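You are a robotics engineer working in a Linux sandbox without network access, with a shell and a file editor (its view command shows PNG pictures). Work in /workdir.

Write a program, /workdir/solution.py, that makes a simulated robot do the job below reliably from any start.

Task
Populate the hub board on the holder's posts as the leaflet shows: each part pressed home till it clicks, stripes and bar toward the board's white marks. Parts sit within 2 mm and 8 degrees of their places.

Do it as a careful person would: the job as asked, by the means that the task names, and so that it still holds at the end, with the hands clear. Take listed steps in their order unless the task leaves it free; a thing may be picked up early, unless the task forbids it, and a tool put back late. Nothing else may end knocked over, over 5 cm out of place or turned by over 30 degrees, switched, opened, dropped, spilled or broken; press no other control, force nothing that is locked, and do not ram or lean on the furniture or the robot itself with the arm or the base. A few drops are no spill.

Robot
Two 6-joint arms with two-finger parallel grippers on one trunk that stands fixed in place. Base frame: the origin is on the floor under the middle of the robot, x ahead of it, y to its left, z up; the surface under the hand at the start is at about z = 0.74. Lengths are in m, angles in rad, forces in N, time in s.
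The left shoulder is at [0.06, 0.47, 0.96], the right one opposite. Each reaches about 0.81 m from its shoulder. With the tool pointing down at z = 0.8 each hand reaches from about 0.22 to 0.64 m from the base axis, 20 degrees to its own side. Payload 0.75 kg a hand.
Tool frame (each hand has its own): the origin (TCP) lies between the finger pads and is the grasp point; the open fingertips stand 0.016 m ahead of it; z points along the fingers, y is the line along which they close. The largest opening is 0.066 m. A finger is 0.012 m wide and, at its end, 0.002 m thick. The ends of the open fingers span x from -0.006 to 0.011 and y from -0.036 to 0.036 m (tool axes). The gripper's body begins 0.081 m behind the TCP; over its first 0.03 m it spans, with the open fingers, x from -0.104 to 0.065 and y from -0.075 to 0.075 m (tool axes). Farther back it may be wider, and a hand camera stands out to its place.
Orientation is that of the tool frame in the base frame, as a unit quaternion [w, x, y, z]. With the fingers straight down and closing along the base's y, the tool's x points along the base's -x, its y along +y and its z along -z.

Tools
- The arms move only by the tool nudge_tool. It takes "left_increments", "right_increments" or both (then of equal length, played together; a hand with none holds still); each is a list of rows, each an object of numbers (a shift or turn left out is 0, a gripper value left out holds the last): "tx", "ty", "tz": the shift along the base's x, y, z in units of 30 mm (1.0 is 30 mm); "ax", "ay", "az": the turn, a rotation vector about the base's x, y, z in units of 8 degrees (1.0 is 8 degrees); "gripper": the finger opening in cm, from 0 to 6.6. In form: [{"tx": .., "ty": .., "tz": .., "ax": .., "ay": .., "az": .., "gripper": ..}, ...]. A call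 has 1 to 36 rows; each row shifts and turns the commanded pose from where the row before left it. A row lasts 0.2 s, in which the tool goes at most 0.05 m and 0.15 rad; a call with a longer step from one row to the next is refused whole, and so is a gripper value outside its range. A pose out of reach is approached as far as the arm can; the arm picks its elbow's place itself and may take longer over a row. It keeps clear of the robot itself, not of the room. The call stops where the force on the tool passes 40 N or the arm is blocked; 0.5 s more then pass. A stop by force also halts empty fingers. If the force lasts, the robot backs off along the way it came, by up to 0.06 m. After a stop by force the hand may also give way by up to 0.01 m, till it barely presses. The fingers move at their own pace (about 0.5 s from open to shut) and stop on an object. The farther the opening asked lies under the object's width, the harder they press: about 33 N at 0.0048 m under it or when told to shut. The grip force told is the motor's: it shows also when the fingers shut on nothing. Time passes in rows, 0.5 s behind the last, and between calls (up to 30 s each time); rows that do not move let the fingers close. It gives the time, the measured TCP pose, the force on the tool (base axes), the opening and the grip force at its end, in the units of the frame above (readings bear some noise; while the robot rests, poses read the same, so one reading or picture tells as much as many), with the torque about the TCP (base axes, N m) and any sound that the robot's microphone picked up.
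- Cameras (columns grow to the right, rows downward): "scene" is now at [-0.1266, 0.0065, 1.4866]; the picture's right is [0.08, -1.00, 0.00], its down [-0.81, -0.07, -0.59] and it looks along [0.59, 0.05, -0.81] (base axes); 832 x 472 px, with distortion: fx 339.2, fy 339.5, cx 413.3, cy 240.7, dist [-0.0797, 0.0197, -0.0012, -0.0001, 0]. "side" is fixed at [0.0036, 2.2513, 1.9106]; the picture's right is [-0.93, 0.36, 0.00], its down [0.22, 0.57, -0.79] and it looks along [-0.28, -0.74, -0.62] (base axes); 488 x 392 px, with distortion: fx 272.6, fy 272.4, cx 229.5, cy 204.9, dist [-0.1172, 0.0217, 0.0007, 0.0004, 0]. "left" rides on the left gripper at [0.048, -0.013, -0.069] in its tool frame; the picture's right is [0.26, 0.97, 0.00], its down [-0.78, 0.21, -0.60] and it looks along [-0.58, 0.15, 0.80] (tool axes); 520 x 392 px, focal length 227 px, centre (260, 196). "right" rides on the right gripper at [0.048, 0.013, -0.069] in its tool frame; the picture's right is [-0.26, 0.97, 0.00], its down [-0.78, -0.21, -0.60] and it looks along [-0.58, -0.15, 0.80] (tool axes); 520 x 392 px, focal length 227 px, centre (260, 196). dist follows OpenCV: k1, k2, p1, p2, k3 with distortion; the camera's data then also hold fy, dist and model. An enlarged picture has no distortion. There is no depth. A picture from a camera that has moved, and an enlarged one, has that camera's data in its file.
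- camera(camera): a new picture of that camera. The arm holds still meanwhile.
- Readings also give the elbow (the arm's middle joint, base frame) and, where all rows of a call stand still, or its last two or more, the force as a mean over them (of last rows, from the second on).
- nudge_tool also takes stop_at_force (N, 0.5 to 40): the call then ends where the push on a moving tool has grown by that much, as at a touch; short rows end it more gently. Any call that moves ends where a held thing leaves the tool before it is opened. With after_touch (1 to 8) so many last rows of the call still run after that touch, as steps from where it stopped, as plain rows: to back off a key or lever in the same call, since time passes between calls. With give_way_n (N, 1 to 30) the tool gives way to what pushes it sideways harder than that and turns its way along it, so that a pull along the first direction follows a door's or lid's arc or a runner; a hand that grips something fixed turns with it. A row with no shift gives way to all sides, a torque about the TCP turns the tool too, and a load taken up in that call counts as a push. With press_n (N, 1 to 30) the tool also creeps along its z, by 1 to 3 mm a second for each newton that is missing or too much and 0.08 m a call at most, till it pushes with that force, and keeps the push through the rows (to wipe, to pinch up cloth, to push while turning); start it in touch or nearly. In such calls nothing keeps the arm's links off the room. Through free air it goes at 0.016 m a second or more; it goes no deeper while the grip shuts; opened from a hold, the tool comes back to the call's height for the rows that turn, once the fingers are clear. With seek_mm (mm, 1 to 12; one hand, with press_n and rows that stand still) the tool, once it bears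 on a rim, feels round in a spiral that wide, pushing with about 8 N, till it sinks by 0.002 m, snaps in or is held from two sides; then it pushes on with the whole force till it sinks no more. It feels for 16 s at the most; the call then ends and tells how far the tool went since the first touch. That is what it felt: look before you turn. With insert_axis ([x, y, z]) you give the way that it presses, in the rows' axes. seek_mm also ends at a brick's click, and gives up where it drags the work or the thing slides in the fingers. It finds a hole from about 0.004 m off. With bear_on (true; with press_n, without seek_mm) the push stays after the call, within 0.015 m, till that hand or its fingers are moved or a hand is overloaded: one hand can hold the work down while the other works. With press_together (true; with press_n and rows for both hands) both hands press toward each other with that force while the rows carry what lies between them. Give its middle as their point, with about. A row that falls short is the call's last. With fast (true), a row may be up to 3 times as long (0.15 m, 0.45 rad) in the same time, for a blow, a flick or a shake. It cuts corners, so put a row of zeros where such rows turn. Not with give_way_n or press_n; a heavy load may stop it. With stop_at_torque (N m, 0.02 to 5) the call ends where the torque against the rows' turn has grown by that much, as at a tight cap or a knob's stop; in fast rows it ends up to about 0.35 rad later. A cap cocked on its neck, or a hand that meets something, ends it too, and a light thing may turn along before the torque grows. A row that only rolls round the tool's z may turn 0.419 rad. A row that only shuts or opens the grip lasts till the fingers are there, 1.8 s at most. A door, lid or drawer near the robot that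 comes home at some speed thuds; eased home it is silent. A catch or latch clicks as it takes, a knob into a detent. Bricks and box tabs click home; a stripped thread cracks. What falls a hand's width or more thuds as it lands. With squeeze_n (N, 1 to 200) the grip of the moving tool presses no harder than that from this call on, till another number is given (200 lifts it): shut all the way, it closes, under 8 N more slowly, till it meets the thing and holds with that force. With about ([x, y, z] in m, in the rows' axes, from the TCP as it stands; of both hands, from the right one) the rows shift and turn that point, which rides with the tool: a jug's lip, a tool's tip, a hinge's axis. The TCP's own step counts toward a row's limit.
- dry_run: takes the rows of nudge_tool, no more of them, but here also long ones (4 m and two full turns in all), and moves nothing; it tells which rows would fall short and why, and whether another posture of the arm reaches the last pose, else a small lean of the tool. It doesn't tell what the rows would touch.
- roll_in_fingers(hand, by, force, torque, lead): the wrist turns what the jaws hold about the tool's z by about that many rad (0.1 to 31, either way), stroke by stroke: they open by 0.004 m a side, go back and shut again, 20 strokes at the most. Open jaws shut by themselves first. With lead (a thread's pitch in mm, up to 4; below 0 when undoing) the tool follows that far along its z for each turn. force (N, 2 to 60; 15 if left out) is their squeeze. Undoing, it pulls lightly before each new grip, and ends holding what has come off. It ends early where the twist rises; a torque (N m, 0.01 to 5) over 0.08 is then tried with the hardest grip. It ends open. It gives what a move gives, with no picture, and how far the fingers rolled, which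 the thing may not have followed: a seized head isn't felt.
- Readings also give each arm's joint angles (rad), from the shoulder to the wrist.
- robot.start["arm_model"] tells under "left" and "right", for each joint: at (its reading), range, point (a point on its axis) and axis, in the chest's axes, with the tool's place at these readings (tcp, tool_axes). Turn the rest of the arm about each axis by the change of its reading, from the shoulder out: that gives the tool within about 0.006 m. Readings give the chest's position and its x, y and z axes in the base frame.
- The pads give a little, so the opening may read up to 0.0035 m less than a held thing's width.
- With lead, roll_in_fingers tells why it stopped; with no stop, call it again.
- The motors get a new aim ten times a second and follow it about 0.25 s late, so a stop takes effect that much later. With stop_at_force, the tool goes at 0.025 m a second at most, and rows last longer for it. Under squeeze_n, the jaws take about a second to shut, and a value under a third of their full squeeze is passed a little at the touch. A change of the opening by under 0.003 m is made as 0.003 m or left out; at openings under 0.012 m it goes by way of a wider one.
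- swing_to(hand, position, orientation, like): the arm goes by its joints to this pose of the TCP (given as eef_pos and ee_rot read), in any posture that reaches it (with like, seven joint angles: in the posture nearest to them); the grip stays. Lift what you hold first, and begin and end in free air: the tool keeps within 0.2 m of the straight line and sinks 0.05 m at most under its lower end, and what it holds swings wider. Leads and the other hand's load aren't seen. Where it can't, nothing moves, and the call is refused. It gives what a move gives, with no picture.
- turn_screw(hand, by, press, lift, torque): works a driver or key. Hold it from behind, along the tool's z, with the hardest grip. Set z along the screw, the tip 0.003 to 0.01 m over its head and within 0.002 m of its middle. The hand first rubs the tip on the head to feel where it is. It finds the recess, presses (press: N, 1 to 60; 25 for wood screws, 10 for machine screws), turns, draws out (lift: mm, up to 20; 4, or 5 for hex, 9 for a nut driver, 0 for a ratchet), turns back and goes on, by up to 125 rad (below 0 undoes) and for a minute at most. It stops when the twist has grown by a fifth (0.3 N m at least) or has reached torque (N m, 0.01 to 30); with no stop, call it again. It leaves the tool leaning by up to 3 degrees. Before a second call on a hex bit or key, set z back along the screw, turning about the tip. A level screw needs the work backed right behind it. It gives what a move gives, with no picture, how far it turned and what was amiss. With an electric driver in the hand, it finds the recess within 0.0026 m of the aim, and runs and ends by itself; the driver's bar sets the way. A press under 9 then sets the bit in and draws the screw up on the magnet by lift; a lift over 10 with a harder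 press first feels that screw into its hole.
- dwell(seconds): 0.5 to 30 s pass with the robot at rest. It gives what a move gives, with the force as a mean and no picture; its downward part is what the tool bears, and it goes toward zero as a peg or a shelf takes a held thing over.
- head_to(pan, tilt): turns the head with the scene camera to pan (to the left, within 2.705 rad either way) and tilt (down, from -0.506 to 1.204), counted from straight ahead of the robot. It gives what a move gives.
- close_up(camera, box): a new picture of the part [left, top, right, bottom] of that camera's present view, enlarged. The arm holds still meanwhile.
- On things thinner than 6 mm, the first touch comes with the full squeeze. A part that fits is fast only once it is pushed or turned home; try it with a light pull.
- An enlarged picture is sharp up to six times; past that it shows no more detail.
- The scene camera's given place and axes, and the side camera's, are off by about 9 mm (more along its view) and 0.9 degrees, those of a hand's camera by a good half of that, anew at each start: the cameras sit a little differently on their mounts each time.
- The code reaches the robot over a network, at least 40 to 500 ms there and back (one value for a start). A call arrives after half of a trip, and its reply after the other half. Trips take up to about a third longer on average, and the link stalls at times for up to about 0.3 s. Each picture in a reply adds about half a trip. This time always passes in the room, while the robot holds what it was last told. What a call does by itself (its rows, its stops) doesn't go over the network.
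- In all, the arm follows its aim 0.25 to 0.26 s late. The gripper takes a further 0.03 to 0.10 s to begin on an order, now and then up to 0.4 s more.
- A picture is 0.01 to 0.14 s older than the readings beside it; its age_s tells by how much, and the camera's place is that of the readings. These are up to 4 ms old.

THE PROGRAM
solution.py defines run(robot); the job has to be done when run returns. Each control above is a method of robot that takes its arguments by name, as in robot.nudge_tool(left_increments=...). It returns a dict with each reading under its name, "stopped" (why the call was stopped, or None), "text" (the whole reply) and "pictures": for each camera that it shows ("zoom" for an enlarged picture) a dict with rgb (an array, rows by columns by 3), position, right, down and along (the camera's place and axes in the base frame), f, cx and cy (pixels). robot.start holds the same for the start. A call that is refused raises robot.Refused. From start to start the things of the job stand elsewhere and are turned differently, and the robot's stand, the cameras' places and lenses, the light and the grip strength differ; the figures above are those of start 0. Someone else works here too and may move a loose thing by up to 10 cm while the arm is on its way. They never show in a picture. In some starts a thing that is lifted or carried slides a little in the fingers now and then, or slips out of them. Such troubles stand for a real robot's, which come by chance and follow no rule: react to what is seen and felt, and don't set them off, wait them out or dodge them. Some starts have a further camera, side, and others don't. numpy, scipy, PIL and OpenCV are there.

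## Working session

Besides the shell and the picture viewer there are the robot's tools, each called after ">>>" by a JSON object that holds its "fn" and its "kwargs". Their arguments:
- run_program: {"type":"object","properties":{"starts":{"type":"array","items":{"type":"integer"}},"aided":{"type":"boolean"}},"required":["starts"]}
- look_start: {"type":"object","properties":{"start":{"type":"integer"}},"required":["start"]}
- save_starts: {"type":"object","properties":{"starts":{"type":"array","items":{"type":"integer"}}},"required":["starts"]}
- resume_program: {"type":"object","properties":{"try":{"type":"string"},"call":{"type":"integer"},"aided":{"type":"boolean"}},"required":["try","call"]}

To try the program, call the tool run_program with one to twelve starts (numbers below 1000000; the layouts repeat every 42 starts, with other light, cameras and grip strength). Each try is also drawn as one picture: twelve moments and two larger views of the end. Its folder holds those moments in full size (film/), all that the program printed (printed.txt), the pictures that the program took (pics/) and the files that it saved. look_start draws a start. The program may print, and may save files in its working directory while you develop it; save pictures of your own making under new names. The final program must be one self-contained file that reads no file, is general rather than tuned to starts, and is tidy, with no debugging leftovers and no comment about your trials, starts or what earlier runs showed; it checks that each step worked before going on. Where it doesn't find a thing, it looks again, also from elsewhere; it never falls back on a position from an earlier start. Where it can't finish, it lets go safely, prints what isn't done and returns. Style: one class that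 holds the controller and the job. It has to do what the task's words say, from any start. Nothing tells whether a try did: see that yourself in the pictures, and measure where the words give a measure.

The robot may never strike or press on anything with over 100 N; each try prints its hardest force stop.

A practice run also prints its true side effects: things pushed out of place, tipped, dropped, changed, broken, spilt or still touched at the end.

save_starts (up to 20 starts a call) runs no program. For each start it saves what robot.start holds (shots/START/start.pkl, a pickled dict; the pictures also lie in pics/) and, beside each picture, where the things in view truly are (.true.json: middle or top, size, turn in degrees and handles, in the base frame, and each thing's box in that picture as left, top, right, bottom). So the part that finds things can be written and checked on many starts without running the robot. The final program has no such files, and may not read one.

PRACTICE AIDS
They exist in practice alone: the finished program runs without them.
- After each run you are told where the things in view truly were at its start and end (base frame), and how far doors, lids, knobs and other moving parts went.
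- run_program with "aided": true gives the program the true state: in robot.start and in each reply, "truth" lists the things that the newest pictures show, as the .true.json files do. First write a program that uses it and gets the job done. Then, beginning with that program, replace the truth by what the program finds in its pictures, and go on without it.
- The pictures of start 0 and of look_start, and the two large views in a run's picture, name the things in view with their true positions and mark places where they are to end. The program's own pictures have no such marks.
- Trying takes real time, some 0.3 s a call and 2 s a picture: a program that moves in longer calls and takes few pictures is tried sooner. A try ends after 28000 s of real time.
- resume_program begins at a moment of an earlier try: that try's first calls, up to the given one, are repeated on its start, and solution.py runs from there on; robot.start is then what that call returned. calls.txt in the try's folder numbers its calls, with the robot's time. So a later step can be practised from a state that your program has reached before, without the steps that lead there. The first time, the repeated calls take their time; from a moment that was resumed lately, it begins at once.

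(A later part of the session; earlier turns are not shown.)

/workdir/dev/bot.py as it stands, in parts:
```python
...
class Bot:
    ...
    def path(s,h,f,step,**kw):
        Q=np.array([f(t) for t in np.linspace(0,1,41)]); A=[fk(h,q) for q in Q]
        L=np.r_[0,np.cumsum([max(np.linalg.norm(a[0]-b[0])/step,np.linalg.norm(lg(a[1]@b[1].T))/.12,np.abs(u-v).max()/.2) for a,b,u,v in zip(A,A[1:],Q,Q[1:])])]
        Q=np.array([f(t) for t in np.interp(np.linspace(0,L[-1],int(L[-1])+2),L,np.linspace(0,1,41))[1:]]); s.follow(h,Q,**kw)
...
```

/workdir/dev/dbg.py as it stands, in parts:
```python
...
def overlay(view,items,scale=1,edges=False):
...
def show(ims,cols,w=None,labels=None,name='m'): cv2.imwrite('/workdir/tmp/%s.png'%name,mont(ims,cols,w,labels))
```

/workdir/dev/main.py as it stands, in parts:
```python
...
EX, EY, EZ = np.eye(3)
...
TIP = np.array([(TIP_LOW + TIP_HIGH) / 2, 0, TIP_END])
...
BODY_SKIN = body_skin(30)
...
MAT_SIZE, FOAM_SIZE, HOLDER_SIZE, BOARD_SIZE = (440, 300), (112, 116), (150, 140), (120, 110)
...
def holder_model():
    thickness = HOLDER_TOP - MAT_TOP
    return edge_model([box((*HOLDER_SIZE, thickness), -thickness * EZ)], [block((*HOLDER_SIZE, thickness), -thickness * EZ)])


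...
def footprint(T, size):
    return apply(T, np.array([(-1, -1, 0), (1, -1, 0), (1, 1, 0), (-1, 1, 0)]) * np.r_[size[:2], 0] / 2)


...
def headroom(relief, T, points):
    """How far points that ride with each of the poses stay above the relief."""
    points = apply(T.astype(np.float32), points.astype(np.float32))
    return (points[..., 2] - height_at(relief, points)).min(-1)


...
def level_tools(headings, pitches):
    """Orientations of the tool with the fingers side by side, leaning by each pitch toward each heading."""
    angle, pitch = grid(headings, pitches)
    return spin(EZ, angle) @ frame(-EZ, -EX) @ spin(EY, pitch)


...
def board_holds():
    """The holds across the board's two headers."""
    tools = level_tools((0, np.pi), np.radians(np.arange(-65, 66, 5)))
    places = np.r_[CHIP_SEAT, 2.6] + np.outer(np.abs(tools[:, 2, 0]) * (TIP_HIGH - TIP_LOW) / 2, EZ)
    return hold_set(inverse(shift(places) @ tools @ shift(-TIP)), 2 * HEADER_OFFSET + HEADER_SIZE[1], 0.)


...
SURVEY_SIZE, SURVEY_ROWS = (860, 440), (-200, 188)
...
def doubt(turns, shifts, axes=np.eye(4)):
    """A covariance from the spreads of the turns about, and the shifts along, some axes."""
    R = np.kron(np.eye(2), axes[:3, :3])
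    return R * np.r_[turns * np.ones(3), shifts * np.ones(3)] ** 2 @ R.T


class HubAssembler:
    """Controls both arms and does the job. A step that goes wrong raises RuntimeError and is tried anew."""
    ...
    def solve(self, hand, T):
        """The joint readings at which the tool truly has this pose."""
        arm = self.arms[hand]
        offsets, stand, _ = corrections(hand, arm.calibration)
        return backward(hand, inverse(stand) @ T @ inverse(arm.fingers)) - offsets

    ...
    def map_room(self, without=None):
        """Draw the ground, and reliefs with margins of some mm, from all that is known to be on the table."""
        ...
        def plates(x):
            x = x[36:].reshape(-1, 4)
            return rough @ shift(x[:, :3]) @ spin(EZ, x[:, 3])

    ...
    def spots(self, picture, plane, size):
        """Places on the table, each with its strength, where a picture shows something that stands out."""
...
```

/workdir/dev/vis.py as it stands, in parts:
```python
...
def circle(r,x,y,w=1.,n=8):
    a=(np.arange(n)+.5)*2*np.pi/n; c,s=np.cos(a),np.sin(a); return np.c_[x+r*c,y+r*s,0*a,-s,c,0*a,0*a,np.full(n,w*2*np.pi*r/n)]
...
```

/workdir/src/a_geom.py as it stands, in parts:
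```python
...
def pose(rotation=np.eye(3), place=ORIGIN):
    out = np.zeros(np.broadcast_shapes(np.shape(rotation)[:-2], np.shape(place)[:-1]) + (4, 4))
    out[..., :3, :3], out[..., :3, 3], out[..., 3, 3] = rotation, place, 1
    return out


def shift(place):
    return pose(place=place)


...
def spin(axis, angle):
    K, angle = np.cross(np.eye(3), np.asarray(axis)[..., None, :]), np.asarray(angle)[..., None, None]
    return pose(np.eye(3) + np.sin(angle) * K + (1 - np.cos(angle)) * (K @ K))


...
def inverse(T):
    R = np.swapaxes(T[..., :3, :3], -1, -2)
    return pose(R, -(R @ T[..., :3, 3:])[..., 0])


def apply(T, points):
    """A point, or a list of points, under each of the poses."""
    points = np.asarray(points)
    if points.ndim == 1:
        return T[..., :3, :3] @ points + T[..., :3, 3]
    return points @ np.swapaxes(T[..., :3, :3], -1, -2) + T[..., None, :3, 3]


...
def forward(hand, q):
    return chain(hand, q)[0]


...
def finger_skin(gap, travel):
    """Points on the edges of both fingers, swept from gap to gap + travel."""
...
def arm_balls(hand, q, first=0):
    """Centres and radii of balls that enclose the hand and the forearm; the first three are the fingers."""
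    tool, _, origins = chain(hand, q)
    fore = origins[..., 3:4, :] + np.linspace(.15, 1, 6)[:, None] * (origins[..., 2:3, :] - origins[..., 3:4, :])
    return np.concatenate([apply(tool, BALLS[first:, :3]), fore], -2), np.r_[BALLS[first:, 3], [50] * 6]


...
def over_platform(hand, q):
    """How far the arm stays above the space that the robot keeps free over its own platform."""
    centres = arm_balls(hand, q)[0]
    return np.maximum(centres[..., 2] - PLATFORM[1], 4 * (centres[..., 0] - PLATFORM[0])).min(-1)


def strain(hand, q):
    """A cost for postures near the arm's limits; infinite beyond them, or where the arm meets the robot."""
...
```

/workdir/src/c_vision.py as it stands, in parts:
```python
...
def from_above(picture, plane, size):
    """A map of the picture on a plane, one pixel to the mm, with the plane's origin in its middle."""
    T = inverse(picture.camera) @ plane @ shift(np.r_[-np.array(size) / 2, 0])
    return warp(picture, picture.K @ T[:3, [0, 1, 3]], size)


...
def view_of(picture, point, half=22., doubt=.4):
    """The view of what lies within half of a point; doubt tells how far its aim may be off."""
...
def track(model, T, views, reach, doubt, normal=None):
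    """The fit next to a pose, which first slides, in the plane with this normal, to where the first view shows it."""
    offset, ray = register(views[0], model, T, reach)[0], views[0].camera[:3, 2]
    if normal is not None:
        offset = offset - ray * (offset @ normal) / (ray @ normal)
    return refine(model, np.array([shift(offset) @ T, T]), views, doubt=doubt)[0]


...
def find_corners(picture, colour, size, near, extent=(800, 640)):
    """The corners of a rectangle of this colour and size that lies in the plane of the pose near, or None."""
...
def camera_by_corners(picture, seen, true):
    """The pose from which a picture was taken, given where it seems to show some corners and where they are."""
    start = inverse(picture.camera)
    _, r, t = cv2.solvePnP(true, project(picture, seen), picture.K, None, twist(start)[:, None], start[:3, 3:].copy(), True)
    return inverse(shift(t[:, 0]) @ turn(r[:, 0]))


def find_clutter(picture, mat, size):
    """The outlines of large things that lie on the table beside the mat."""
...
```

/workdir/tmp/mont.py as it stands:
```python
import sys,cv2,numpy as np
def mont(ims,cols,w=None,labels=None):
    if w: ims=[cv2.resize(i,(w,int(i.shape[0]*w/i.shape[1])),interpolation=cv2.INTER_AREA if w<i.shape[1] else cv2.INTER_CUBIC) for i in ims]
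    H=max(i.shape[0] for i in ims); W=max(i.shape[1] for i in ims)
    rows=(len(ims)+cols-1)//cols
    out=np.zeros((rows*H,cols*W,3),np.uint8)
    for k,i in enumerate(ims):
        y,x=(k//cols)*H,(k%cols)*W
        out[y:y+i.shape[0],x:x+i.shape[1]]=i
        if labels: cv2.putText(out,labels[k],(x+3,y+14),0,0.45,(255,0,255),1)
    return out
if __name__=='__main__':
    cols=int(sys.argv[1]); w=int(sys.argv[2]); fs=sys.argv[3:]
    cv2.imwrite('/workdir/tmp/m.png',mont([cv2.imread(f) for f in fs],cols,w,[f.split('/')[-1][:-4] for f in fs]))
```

```bash
cd /workdir; cut -c1-200 runs/036_start0/log.txt; tail -n 25 runs/036_start7/log.txt | cut -c1-200
```

```text
38 t83 fingers left [-0.27  0.04  2.04] [ 0. -0.  0.] [np.float64(0.84), np.float64(0.89)]
68 t171 fingers right [-1.02  0.14  2.63] [0. 0. 0.] [np.float64(0.86), np.float64(0.88)]
68 t171 CK cal real 112
75 t184 examine [429.  48. 757.] None crystal:0/0.26 large_cap:-0/0.20 jack:-3/0.24
79 t192 examine [416.  44. 757.] None large_cap:7/0.27 crystal:2/0.28 usb:-2/0.24
82 t198 examine [365.  73. 754.] ('jack', array([358.7,  75.2, 754.8]), array([ 1., -0., -0.])) jack:64/0.74 large_cap:30/0.31 host:17/0.44
85 t206 examine [340.  31. 754.] ('fuse', array([343.5,  29.3, 752. ]), array([ 0.,  1., -0.])) fuse:49/0.72 large_cap:16/0.25 crystal:9/0.38
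89 t216 examine [320.  -8. 754.] None crystal:-14/0.00 usb:-20/0.00 large_cap:-21/0.00
92 t223 examine [290. -41. 744.] None large_cap:1/0.25 usb:1/0.25 crystal:-1/0.24
95 t230 examine [324. -55. 754.] ('large_cap', array([326.3, -54.4, 755.9]), array([ 0.98, -0.17,  0.  ])) large_cap:84/0.72 usb:14/0.40 jack:13/0.38
99 t244 examine [319. -89. 754.] ('crystal', array([322.1, -84.8, 752.6]), array([-0.02, -1.  , -0.06])) crystal:38/0.71 large_cap:10/0.24 host:5/0.29
102 t253 examine [ 325. -126.  754.] ('small_cap', array([ 327.9, -123.7,  753.7]), array([0.99, 0.16, 0.  ])) small_cap:57/0.70 large_cap:16/0.28 crystal:11/0.40
106 t262 examine [ 255. -170.  744.] ('chip', array([ 258.1, -168.5,  744.5]), array([-0.,  0., -1.])) chip:90/0.65 large_cap:48/0.39 host:22/0.43
110 t274 examine [ 443. -241.  744.] ('fuse', array([ 443.5, -236.4,  746.1]), array([-1., -0.,  0.])) fuse:32/0.70 large_cap:14/0.28 crystal:8/0.38
114 t284 examine [ 518. -254.  744.] ('small_cap', array([ 519. , -251.3,  743.7]), array([ 1., -0.,  0.])) small_cap:53/0.76 crystal:14/0.44 jack:6/0.36
117 t291 examine [ 549. -165.  754.] ('coil', array([ 548.2, -164.6,  756. ]), array([ 0.99, -0.11, -0.  ])) coil:80/0.80 large_cap:42/0.42 jack:21/0.39
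121 t305 examine [ 537. -107.  754.] ('small_cap', array([ 535.7, -107.1,  753.7]), array([ 0.98, -0.18,  0.  ])) small_cap:68/0.76 crystal:14/0.43 usb:10/0.37
125 t317 examine [530. -63. 757.] None large_cap:31/0.30 jack:4/0.19 crystal:2/0.28
128 t326 examine [516. -67. 757.] None crystal:3/0.30 large_cap:3/0.24 host:-1/0.24
132 t336 examine [ 478. -141.  754.] ('usb', array([ 476.7, -136. ,  753.1]), array([-0.,  1., -0.])) usb:80/0.80 host:16/0.38 large_cap:14/0.27
137 t350 examine [428. -64. 757.] None large_cap:11/0.31 crystal:6/0.33 jack:1/0.25
141 t360 examine [518.  45. 757.] None large_cap:8/0.23 crystal:3/0.29 jack:-2/0.26
144 t365 examine [533.  50. 757.] None large_cap:28/0.33 jack:6/0.22 host:-1/0.25
148 t374 examine [441. 142. 754.] ('fuse', array([441.7, 138.1, 752. ]), array([0., 1., 0.])) fuse:44/0.71 crystal:3/0.29 jack:2/0.27
152 t382 examine [316. 205. 754.] ('usb', array([323.7, 209.6, 753.2]), array([ 0.,  1., -0.])) usb:59/0.67 large_cap:13/0.24 crystal:4/0.31
155 t388 examine [303. 113. 754.] ('host', array([298.3, 113.3, 755.4]), array([-0.,  1., -0.])) host:67/0.76 large_cap:13/0.24 usb:11/0.35
160 t402 TEXT right hand out of reach, approached as far as the arm can: row 15 (row 15: the arm would meet the robot's body; short by 0.002 m and 0.052 rad)
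160 t402 Traceback (most recent call last):
  File "solution.py", line 7, in run
    j.survey(set(PARTS),False); j.log(j.missing()); j.checkpoint('survey')
    ~~~~~~~~^^^^^^^^^^^^^^^^^^
  File "/workdir/dev/main.py", line 1541, in survey
    self.examine_spots([spot for spot in spots if spot.strength > .09], wanted)
    ~~~~~~~~~~~~~~~~~~^^^^^^^^^^^^^^^^^^^^^^^^^^^^^^^^^^^^^^^^^^^^^^^^^^^^^^^^^
  File "/workdir/dev/main.py", line 1528, in examine_spots
    part = self.examine(last, list(PARTS))
  File "/workdir/dev/wrap.py", line 45, in examine
    s.fits=[]; r=super().examine(point,kinds)
                 ~~~~~~~~~~~~~~~^^^^^^^^^^^^^
  File "/workdir/dev/main.py", line 1496, in examine
    pictures.append(self.look(point, 54, pictures))
                    ~~~~~~~~~^^^^^^^^^^^^^^^^^^^^^
  File "/workdir/dev/main.py", line 1347, in look
    self.travel(hand, q, 66)
    ~~~~~~~~~~~^^^^^^^^^^^^^
  File "/workdir/dev/main.py", line 1216, in travel
    self.follow(hand, legs, gap=gap)
    ~~~~~~~~~~~^^^^^^^^^^^^^^^^^^^^^
  File "/workdir/dev/main.py", line 1139, in follow
    self.send(hand, aims, gap)
    ~~~~~~~~~^^^^^^^^^^^^^^^^^
  File "/workdir/dev/wrap.py", line 32, in send
    try: super().send(hand,aims,gap,rest)
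         ~~~~~~~~~~~~^^^^^^^^^^^^^^^^^^^^
  File "/workdir/dev/main.py", line 1129, in send
    raise RuntimeError(f"the {hand} arm fell short: {self.reply['stopped'] or 'out of reach'}")
RuntimeError: the right arm fell short: out of reach

160 t402 CK err real 313
288 t692 examine [ 284. -251.  754.] None usb:11/0.35 usb:5/0.31 host:4/0.28
293 t716 examine [ 355. -256.  762.] None large_cap:21/0.25 jack:-0/0.15 chip:-8/0.16
297 t726 examine [ 438. -302.  762.] None large_cap:40/0.35 jack:4/0.12 crystal:-6/0.16
301 t734 examine [ 569. -509.  744.] None crystal:-15/0.00 usb:-21/0.00 host:-23/0.00
305 t741 examine [ 452. -541.  744.] None crystal:-14/0.01 host:-21/0.00 usb:-21/0.00
309 t751 examine [284.   4. 744.] None large_cap:3/0.24 usb:-4/0.20 crystal:-4/0.18
313 t760 examine [408.  46. 762.] None large_cap:17/0.25 jack:-2/0.14 crystal:-3/0.21
313 t760 Counter({'crystal': 1, 'usb': 1})
313 t760 CK survey real 625
315 t764 board ('[513.4  44.2 765.4] h-90', array([-0.,  0.]))
340 t812 Traceback (most recent call last):
  File "solution.py", line 9, in run
    if j.mount_board(): break
       ~~~~~~~~~~~~~^^
  File "/workdir/dev/main.py", line 1588, in mount_board
    home = self.sight_holder() @ shift((BOARD_ON_POSTS - HOLDER_TOP) * EZ)
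           ~~~~~~~~~~~~~~~~~^^
  File "/workdir/dev/wrap.py", line 52, in sight_holder
    def sight_holder(s): r=super().sight_holder(); s.log('holder',fmt(r),s.fits[-1][1].share); s.shot('holder'); return r
                           ~~~~~~~~~~~~~~~~~~~~^^
  File "/workdir/dev/main.py", line 1568, in sight_holder
    raise RuntimeError('the holder is not in sight')
RuntimeError: the holder is not in sight

340 t812 CK err real 663
```

```bash
cd /workdir && for s in 24 31; do grep -v "^ \|examine" runs/036_start$s/log.txt | cut -c1-200; done; grep -h examine runs/036_start{24,31,7}/log.txt | grep -v None | sed 's/array//g' | awk '{print $(NF-2),$(NF-1)}' | tr '\n' ' '; cat > tmp/t5.py <<'E'
import sys,glob; sys.path.insert(0,'/workdir/dev')
from dbg import *
ims=[]
def load(f):
    j=HubAssembler.__new__(HubAssembler); j.__dict__.update(pickle.load(open(f,'rb'))[1]); return j
for d in sys.argv[1:]:
    f=glob.glob(f'/workdir/runs/{d}/ck_*cal.pkl')[0]; j=load(f); n=int(f[-12:-8]); mat=j.plates['mat']
    P=[pickle.load(open(g,'rb')) for g in sorted(glob.glob(f'/workdir/runs/{d}/p0*.pkl')) if n<int(g[-8:-4])<n+8]
    p=[p for p in P if p.hand=='scene'][-1]
    c=find_corners(p,'mat',MAT_SIZE,mat); print(c is not None)
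    p.camera=camera_by_corners(p,c,footprint(mat,MAT_SIZE))
    j.clutter=C=find_clutter(p,mat,(1100,400)); j.map_room(); im=from_above(p,mat,(1100,440))[0].astype(np.uint8)[::-1,:,::-1].copy()
    px=lambda c:apply(inverse(mat),c)[...,:2]*[1,-1]+[550,220]
    for c in C: cv2.polylines(im,[px(c).astype(np.int32)],True,(0,0,255))
    for s in j.spots(p,mat@shift(4*EZ),SURVEY_SIZE):
        if s.strength>.08: u=tuple(px(s.point).astype(int).tolist()); cv2.circle(im,u,11,(0,0,255)); cv2.putText(im,'%.0f'%(100*s.strength),(u[0]+10,u[1]),0,.4,(0,0,255))
    ims.append(im[:,70:1030])
show(ims,2)
E
python tmp/t5.py 036_start0 036_start7 036_start24 036_start31
```

```text
41 t79 fingers left [ 0.17  0.   -0.7 ] [ 0. -0. -0.] [np.float64(0.85), np.float64(0.9)]
71 t152 fingers right [-0.64 -0.01  2.41] [-0.    0.    0.01] [np.float64(0.87), np.float64(0.91)]
71 t152 CK cal real 102
180 t408 Counter()
180 t408 CK survey real 340
182 t412 board ('[562.7 154.4 766.2] h-89', array([-0., -0.]))
184 t414 holder [519.1   4.3 753. ] h-89 0.5300191956142617
184 t414 Traceback (most recent call last):
RuntimeError: the board is out of reach

184 t414 CK err real 344
36 t80 fingers left [ 0.03 -0.07  0.43] [ 0.   -0.   -0.01] [np.float64(0.82), np.float64(0.85)]
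68 t162 fingers right [0.01 0.11 0.48] [0. 0. 0.] [np.float64(0.86), np.float64(0.86)]
68 t162 CK cal real 108
290 t650 Counter({'usb': 1})
290 t650 CK survey real 527
292 t654 board ('[567.2 242.6 765.8] h-91', array([-0., -0.]))
317 t695 Traceback (most recent call last):
RuntimeError: the holder is not in sight

317 t695 CK err real 559
jack:64/0.72 large_cap:33/0.36 crystal:38/0.73 large_cap:12/0.24 small_cap:65/0.75 crystal:8/0.36 usb:70/0.79 host:8/0.31 usb:70/0.77 usb:37/0.51 fuse:49/0.70 crystal:16/0.45 small_cap:61/0.72 crystal:5/0.33 fuse:55/0.79 large_cap:22/0.29 coil:73/0.73 large_cap:39/0.40 chip:107/0.76 large_cap:13/0.29 fuse:49/0.72 large_cap:30/0.32 small_cap:60/0.73 crystal:5/0.32 usb:78/0.78 crystal:13/0.42 usb:80/0.82 large_cap:15/0.33 host:62/0.70 large_cap:16/0.25 small_cap:39/0.73 large_cap:13/0.40 fuse:33/0.62 large_cap:24/0.26 large_cap:95/0.80 jack:17/0.35 host:60/0.72 chip:19/0.26 chip:118/0.74 large_cap:36/0.35 fuse:51/0.77 crystal:6/0.33 large_cap:100/0.80 usb:16/0.43 usb:81/0.80 host:22/0.42 small_cap:61/0.81 large_cap:13/0.27 small_cap:62/0.78 crystal:11/0.42 jack:66/0.75 large_cap:35/0.32 fuse:55/0.78 crystal:15/0.44 small_cap:68/0.78 crystal:14/0.45 crystal:44/0.79 host:16/0.41 fuse:35/0.62 crystal:4/0.31 usb:45/0.58 crystal:17/0.47 coil:81/0.81 large_cap:29/0.37 usb:68/0.73 usb:30/0.47 fuse:50/0.72 large_cap:15/0.29 small_cap:53/0.75 usb:13/0.40 small_cap:67/0.77 crystal:11/0.39 small_cap:56/0.71 crystal:10/0.38 fuse:51/0.73 crystal:11/0.38 small_cap:64/0.81 crystal:14/0.43 fuse:46/0.68 crystal:7/0.35 jack:67/0.75 large_cap:40/0.35 large_cap:98/0.79 usb:12/0.39 usb:81/0.80 large_cap:15/0.29 coil:51/0.71 large_cap:35/0.59 chip:115/0.80 chip:39/0.54 usb:68/0.75 usb:36/0.50 small_cap:55/0.74 crystal:7/0.38 fuse:47/0.67 crystal:6/0.33 host:72/0.73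 large_cap:15/0.28 fuse:47/0.71 jack:19/0.37 usb:67/0.75 host:19/0.40 True
True
True
True
```

View /workdir/tmp/m.png

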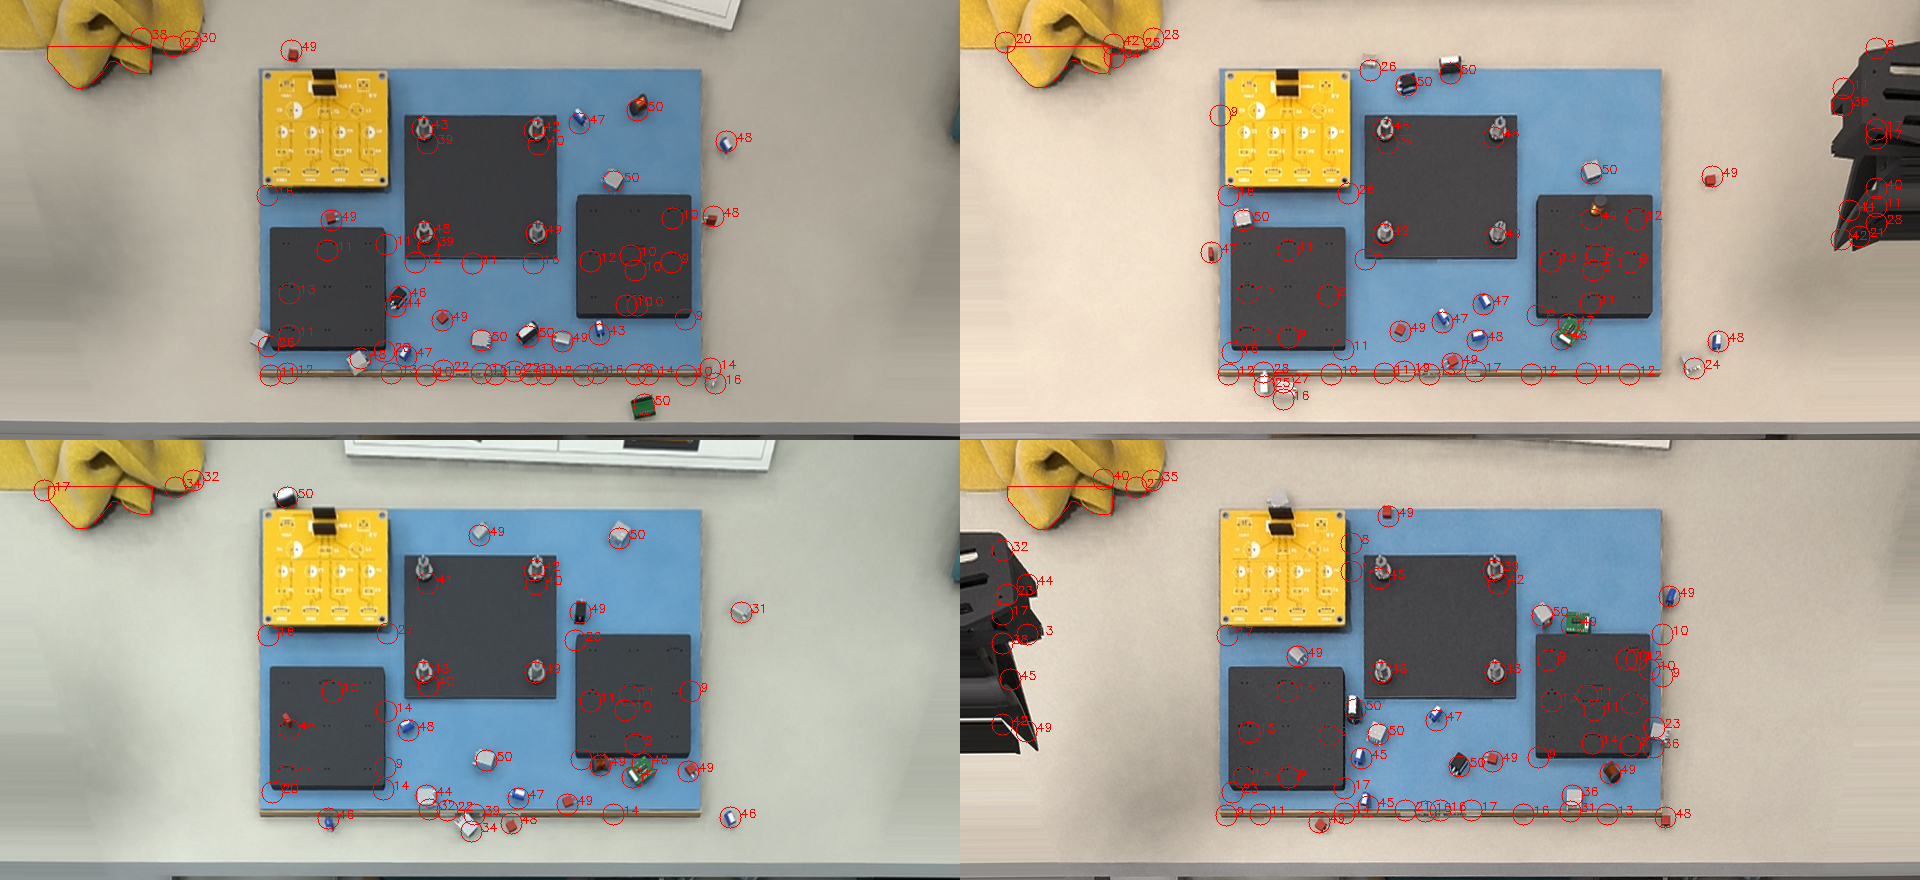

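```bash
cd /workdir && cat >> dev/dbg.py <<'E'
import glob
def load(run,name):
    f=sorted(glob.glob(f'/workdir/runs/{run}/ck_*{name}.pkl'))[-1]; j=HubAssembler.__new__(HubAssembler); j.n,st=pickle.load(open(f,'rb')); j.__dict__.update(st); return j
def pic(run,n): return pickle.load(open(f'/workdir/runs/{run}/p{n:04d}.pkl','rb'))
def pics(run,a,b): return [pickle.load(open(g,'rb')) for g in sorted(glob.glob(f'/workdir/runs/{run}/p0*.pkl')) if a<=int(g[-8:-4])<=b]
def moves(run): return pickle.load(open(f'/workdir/runs/{run}/moves.pkl','rb'))
E
cat > tmp/t6.py <<'E'
import sys; sys.path.insert(0,'/workdir/dev')
from dbg import *
ims=[]
for run,a,b in(('036_start7',316,318),('036_start31',293,295),('036_start24',183,184)):
    j=load(run,'survey'); H=j.plates['holder']
    for p in pics(run,a,b):
        if p.hand=='scene': continue
        v=view_of(p,H[:3,3],115,.01); f=track(holder_model(),H,[v],14,doubt([.001,.001,.05],[8,8,.1]),EZ); print(f.share,f.length,f.pose[:3,3]-H[:3,3]); ims.append(overlay(v,[(holder_model(),f.pose)],1.5))
show(ims,3)
m=moves('036_start0')[-1]; h=m['h']
for i in (0,5,10,13,14,15,16,20,len(m['aims'])-1):
    if i<len(m['aims']): q=m['aims'][i]; c=arm_balls(h,q)[0]; print(i,q,over_platform(h,q),forward(h,q)[:3,3],c[np.argmin(np.maximum(c[:,2]-868,4*(c[:,0]-216)))],np.argmin(np.maximum(c[:,2]-868,4*(c[:,0]-216))),-85*np.sin(q[4])*np.cos(q[5])-87*np.cos(q[4]))
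j=load('036_start24','err'); j.map_room('headers'); home=j.plates['holder']@shift(15.4*EZ); B=board_holds()
for T in (home,j.plates['board']):
    tools=T@inverse(B.hold); q=j.solve('left',tools); print(q[:,2]); print(strain('left',q)); print(headroom(j.reliefs[12],tools,BODY_SKIN)); print(headroom(j.reliefs[0],tools,finger_skin(17.2,4.)))
E
python tmp/t6.py
```

```text
0.47940305872822864 688.4552 [ 0.57 -0.29 -0.88]
0.42831188448910895 535.5733 [-0.17 -0.04 -0.97]
0.5300191956142617 679.6709 [-0.22 -0.15 -0.59]
0 [ 1.08  0.71  1.35  0.37  0.73 -2.23] 68.91927232015905 [293.44  62.55 829.96] [212.63  17.55 936.92] 4 -30.244920493096863
5 [ 1.14  0.65  1.35  0.16  0.8  -2.21] 80.53880889330071 [274.83  56.24 849.11] [186.79   7.68 948.54] 4 -23.887397067224164
10 [ 1.31  0.68  1.36 -0.34  0.88 -2.21] 39.150290451870774 [252.7   46.58 830.45] [150.9  -14.63 907.15] 4 -16.257071404494383
13 [ 1.4   0.72  1.37 -0.63  0.92 -2.21] 14.981288945512006 [243.7   50.43 826.9 ] [219.75  44.52 868.08] 2 -11.680569776466513
14 [ 1.43  0.73  1.37 -0.73  0.94 -2.22] -1.6962264657960304 [240.01  53.82 827.02] [213.12  47.72 866.3 ] 2 -10.155953446894458
15 [ 1.47  0.74  1.37 -0.83  0.95 -2.22] 0.6082424487493654 [235.62  59.28 831.58] [205.89  52.31 868.61] 2 -8.613873562875405
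16 [ 1.49  0.74  1.38 -0.89  0.96 -2.22] 3.5754699686481217 [232.21  63.94 837.1 ] [135.73  80.15 871.58] 8 -7.6002226810343885
17 [ 1.5   0.74  1.38 -0.92  0.97 -2.22] 3.5582359037409788 [230.75  65.86 839.35] [133.23  80.43 871.56] 8 -7.209875963940576
[0.81 0.79 0.74 0.68 0.59 0.44 0.19 0.19 0.19 0.19 0.19 0.19 0.19 0.19 0.19 0.19 0.19 0.19 0.19 0.19 0.19 0.19 0.19 0.19 0.19 0.19 0.19 0.19 0.19 0.19 0.19 0.19 0.19
 0.19 0.19 0.19 0.19 0.19 0.19 0.19 0.19 0.19 0.19 0.19 0.19 0.19 0.19 0.19 0.49 0.62 0.7  0.75 0.79 0.81]
[inf inf inf inf inf inf inf inf inf inf inf inf inf inf inf inf inf inf inf inf inf inf inf inf inf inf inf inf inf inf inf inf inf inf inf inf inf inf inf inf inf inf
 inf inf inf inf inf inf inf inf inf inf inf inf]
[-12.02  -3.38   5.33  14.03  22.67  31.17  39.46  47.5   55.21  62.54  67.83  72.7   77.    80.7   86.22  80.02  76.24  71.86  66.93  58.2   45.01  31.63  18.17   4.74
  -8.58 -21.67 -34.43  -6.97   1.67  10.38  19.08  27.72  36.22  44.52  52.55  60.26  67.59  67.83  72.7   77.    80.7   86.22  80.02  76.24  67.49  54.96  42.05  28.86
  15.48   2.02 -11.42 -24.73 -37.82 -50.58]
[18. 18. 18. 18. 18. 18. 18. 18. 18. 18. 18. 18. 18. 18. 18. 18. 18. 18. 18. 18. 18. 18. 18. 18. 18. 18. 18. 18. 18. 18. 18. 18. 18. 18. 18. 18. 18. 18. 18. 18. 18. 18.
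 18. 18. 18. 18. 18. 18. 18. 18. 18. 18. 18. 18.]
[0.93 0.94 0.93 0.91 0.88 0.84 0.79 0.72 0.63 0.5  0.19 0.19 0.19 0.19 0.19 0.19 0.19 0.19 0.19 0.19 0.19 0.19 0.19 0.19 0.19 0.19 0.19 0.19 0.19 0.19 0.19 0.19 0.19
 0.19 0.19 0.19 0.19 0.19 0.19 0.19 0.19 0.19 0.19 0.32 0.54 0.66 0.74 0.8  0.85 0.89 0.91 0.93 0.93 0.93]
[ inf 1.38 1.16 1.18 1.4  1.82 2.52 3.68 5.71  inf  inf  inf  inf  inf  inf  inf  inf  inf  inf  inf  inf  inf  inf  inf  inf  inf  inf  inf  inf  inf  inf  inf  inf
  inf  inf  inf  inf  inf  inf  inf  inf  inf  inf  inf  inf 5.08 3.35 2.35 1.74 1.38 1.22 1.29 1.63  inf]
[ -3.09   4.49  11.87  18.99  25.81  32.28  38.33  43.93  49.03  53.6   57.6   60.99  63.76  65.66  63.11  59.92  56.11  51.71  46.75  41.28  35.33  23.21   9.75  -3.68
 -16.99 -30.06 -42.81 -20.94 -12.3   -3.59   5.11  13.75  22.25  30.56  38.61  46.33  53.16  57.21  60.66  63.49  65.68  63.41  60.28  56.52  52.18  47.27  41.84  12.1
  -3.12 -18.63 -34.31 -50.05 -65.72 -81.2 ]
[2.58 2.58 2.58 2.58 2.58 2.58 2.58 2.59 2.59 2.59 2.59 2.59 2.59 2.55 2.55 2.55 2.55 2.55 2.55 2.55 2.55 2.55 2.55 2.56 2.56 2.56 2.56 2.56 2.56 2.56 2.56 2.55 2.55
 2.55 2.55 2.55 2.55 2.55 2.55 2.55 2.55 2.59 2.59 2.59 2.59 2.59 2.59 2.58 2.58 2.58 2.58 2.58 2.58 2.58]
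```

View /workdir/tmp/m.png

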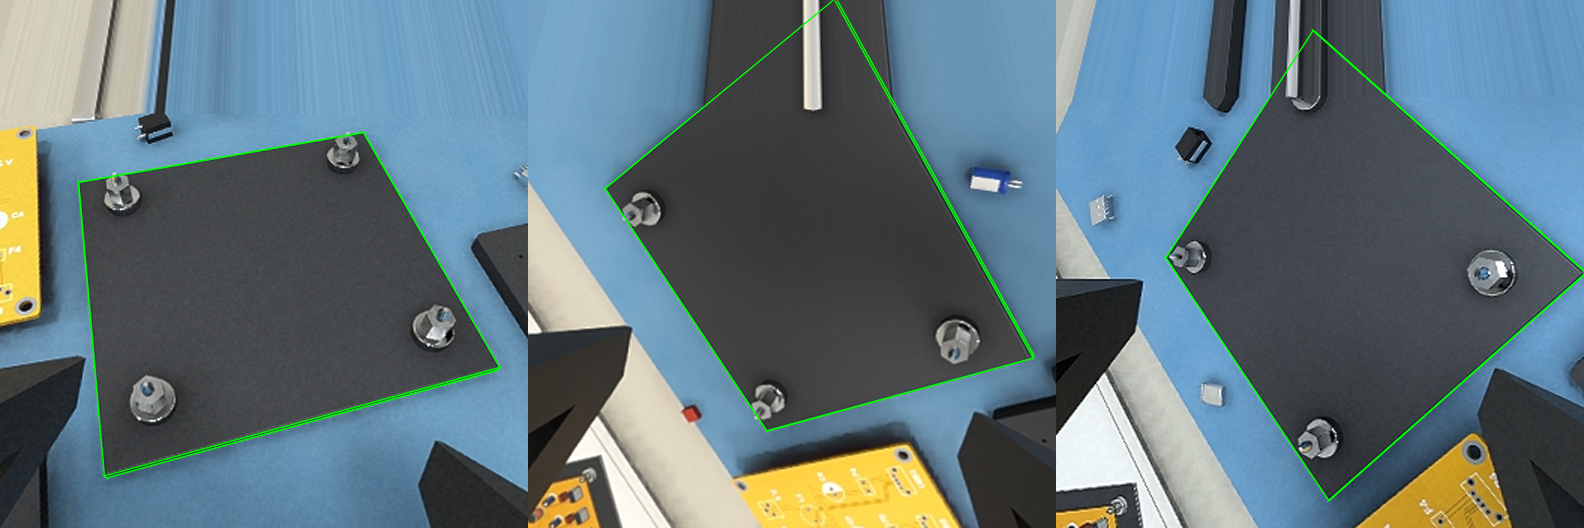

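```bash
cd /workdir && cat > tmp/t6.py <<'E'
import sys; sys.path.insert(0,'/workdir/dev')
from dbg import *
j=load('036_start24','err'); j.map_room('headers'); home=j.plates['holder']@shift(15.4*EZ); B=board_holds()
tools=home@inverse(B.hold); q=j.solve('left',tools); print(q[:6],q[-7:]); print(j.arms['left'].calibration)
for az in (0,15,30):
  for pitch in (40,45,50,55,60):
    T=home@shift([0,40,6])@spin(EZ,np.radians(az))@level_tools([0],[np.radians(-pitch)])@shift(-TIP); print(az,pitch,j.solve('left',T),j.solve('right',home@shift([0,40,6])@spin(EZ,np.radians(-az))@level_tools([np.pi],[np.radians(-pitch)])@shift(-TIP)))
E
python tmp/t6.py; python -c "
import pickle
s=pickle.load(open('/workdir/shots/0/start.pkl','rb')); print([j['range'] for j in s['arm_model']['left']['joints']] if 'joints' in s['arm_model']['left'] else s['arm_model']['left'])"
```

```text
[[ 0.53  1.23  0.81  1.32  0.92 -1.91]
 [ 0.54  1.21  0.79  1.19  0.9  -1.79]
 [ 0.56  1.2   0.74  1.05  0.9  -1.66]
 [ 0.58  1.21  0.68  0.9   0.92 -1.53]
 [ 0.59  1.23  0.59  0.76  0.96 -1.39]
 [ 0.61  1.28  0.44  0.61  1.05 -1.25]] [[0.63 1.39 0.19 0.49 1.2  2.03]
 [0.61 1.27 0.49 0.63 1.03 1.87]
 [0.59 1.22 0.62 0.77 0.95 1.73]
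 [0.57 1.21 0.7  0.91 0.91 1.59]
 [0.55 1.21 0.75 1.06 0.9  1.46]
 [0.54 1.22 0.79 1.2  0.9  1.33]
 [0.53 1.24 0.81 1.33 0.92 1.22]]
[-0.02  0.01  0.    0.04  0.02  0.05 -0.01 -0.01 -0.   -5.83  4.81 -1.04 -0.   -0.01  0.   -1.64  5.41  0.12]
0 40 [[ 0.61  1.28  0.44  0.61  1.05 -1.24]] [[ 0.61  1.4   0.22  0.52  1.2  -1.13]]
0 45 [[ 0.59  1.23  0.59  0.76  0.96 -1.39]] [[ 0.59  1.28  0.5   0.67  1.05 -1.3 ]]
0 50 [[ 0.58  1.21  0.68  0.9   0.91 -1.53]] [[ 0.57  1.25  0.61  0.81  1.   -1.44]]
0 55 [[ 0.56  1.2   0.74  1.05  0.89 -1.66]] [[ 0.56  1.24  0.68  0.96  0.97 -1.58]]
0 60 [[ 0.54  1.21  0.78  1.19  0.9  -1.79]] [[ 0.54  1.25  0.72  1.09  0.97 -1.7 ]]
15 40 [[ 0.65  1.09  0.83  0.6   0.72 -1.09]] [[ 0.65  1.11  0.79  0.53  0.79 -1.04]]
15 45 [[ 0.64  1.06  0.93  0.79  0.63 -1.28]] [[ 0.64  1.09  0.9   0.71  0.7  -1.22]]
15 50 [[ 0.62  1.05  1.01  1.01  0.58 -1.5 ]] [[ 0.62  1.07  0.98  0.92  0.65 -1.43]]
15 55 [[ 0.61  1.05  1.07  1.24  0.57 -1.73]] [[ 0.61  1.07  1.04  1.15  0.64 -1.66]]
15 60 [[ 0.6   1.06  1.11  1.47  0.59 -1.95]] [[ 0.6   1.08  1.08  1.37  0.65 -1.87]]
30 40 [[ 0.71  1.01  0.99  0.43  0.49 -0.74]] [[ 0.71  1.03  0.97  0.37  0.56 -0.7 ]]
30 45 [[ 0.7   0.99  1.09  0.67  0.37 -0.98]] [[ 0.7   1.    1.07  0.61  0.44 -0.94]]
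30 50 [[ 0.69  0.97  1.17  1.05  0.3  -1.36]] [[ 0.69  0.99  1.15  0.97  0.36 -1.3 ]]
30 55 [[ 0.68  0.97  1.23  1.53  0.28 -1.84]] [[ 0.68  0.99  1.22  1.42  0.35 -1.75]]
30 60 [[ 0.68  0.98  1.28  1.93  0.34 -2.24]] [[ 0.67  0.99  1.27  1.81  0.39 -2.15]]
{'at': [0.55763, 0.18326, 0.0, 1.53746, 0.00192, 1.43745, 0.55467], 'range': [[-3.05433, 3.05433], [-1.81514, 1.22173], [0.0, 0.0], [0.03491, 3.10669], [-3.05433, 3.05433], [-1.8326, 2.19911], [-3.05433, 3.05433]], 'point': [[0.06, 0.47, -0.048], [0.06, 0.47, 0.0], [0.06, 0.47, 0.0], [0.156, 0.4101, 0.2841], [0.3238, 0.3054, 0.2543], [0.4077, 0.2531, 0.2394], [0.4062, 0.2538, 0.1346]], 'axis': [[0.0, 0.0, -1.0], [0.5292, 0.8485, 0.0], [0.0, 0.0, 0.0], [0.5292, 0.8485, 0.0], [-0.839, 0.5233, 0.1492], [0.529, 0.8486, -0.0019], [0.0149, -0.0071, 0.9999]], 'slides': [False, False, False, False, False, False, False], 'tcp': [0.4048, 0.2545, 0.0397], 'tool_axes': [[-0.9999, 0.0019, 0.0142], [0.002, 1.0, 0.007], [-0.0141, 0.0071, -0.9999]]}
```

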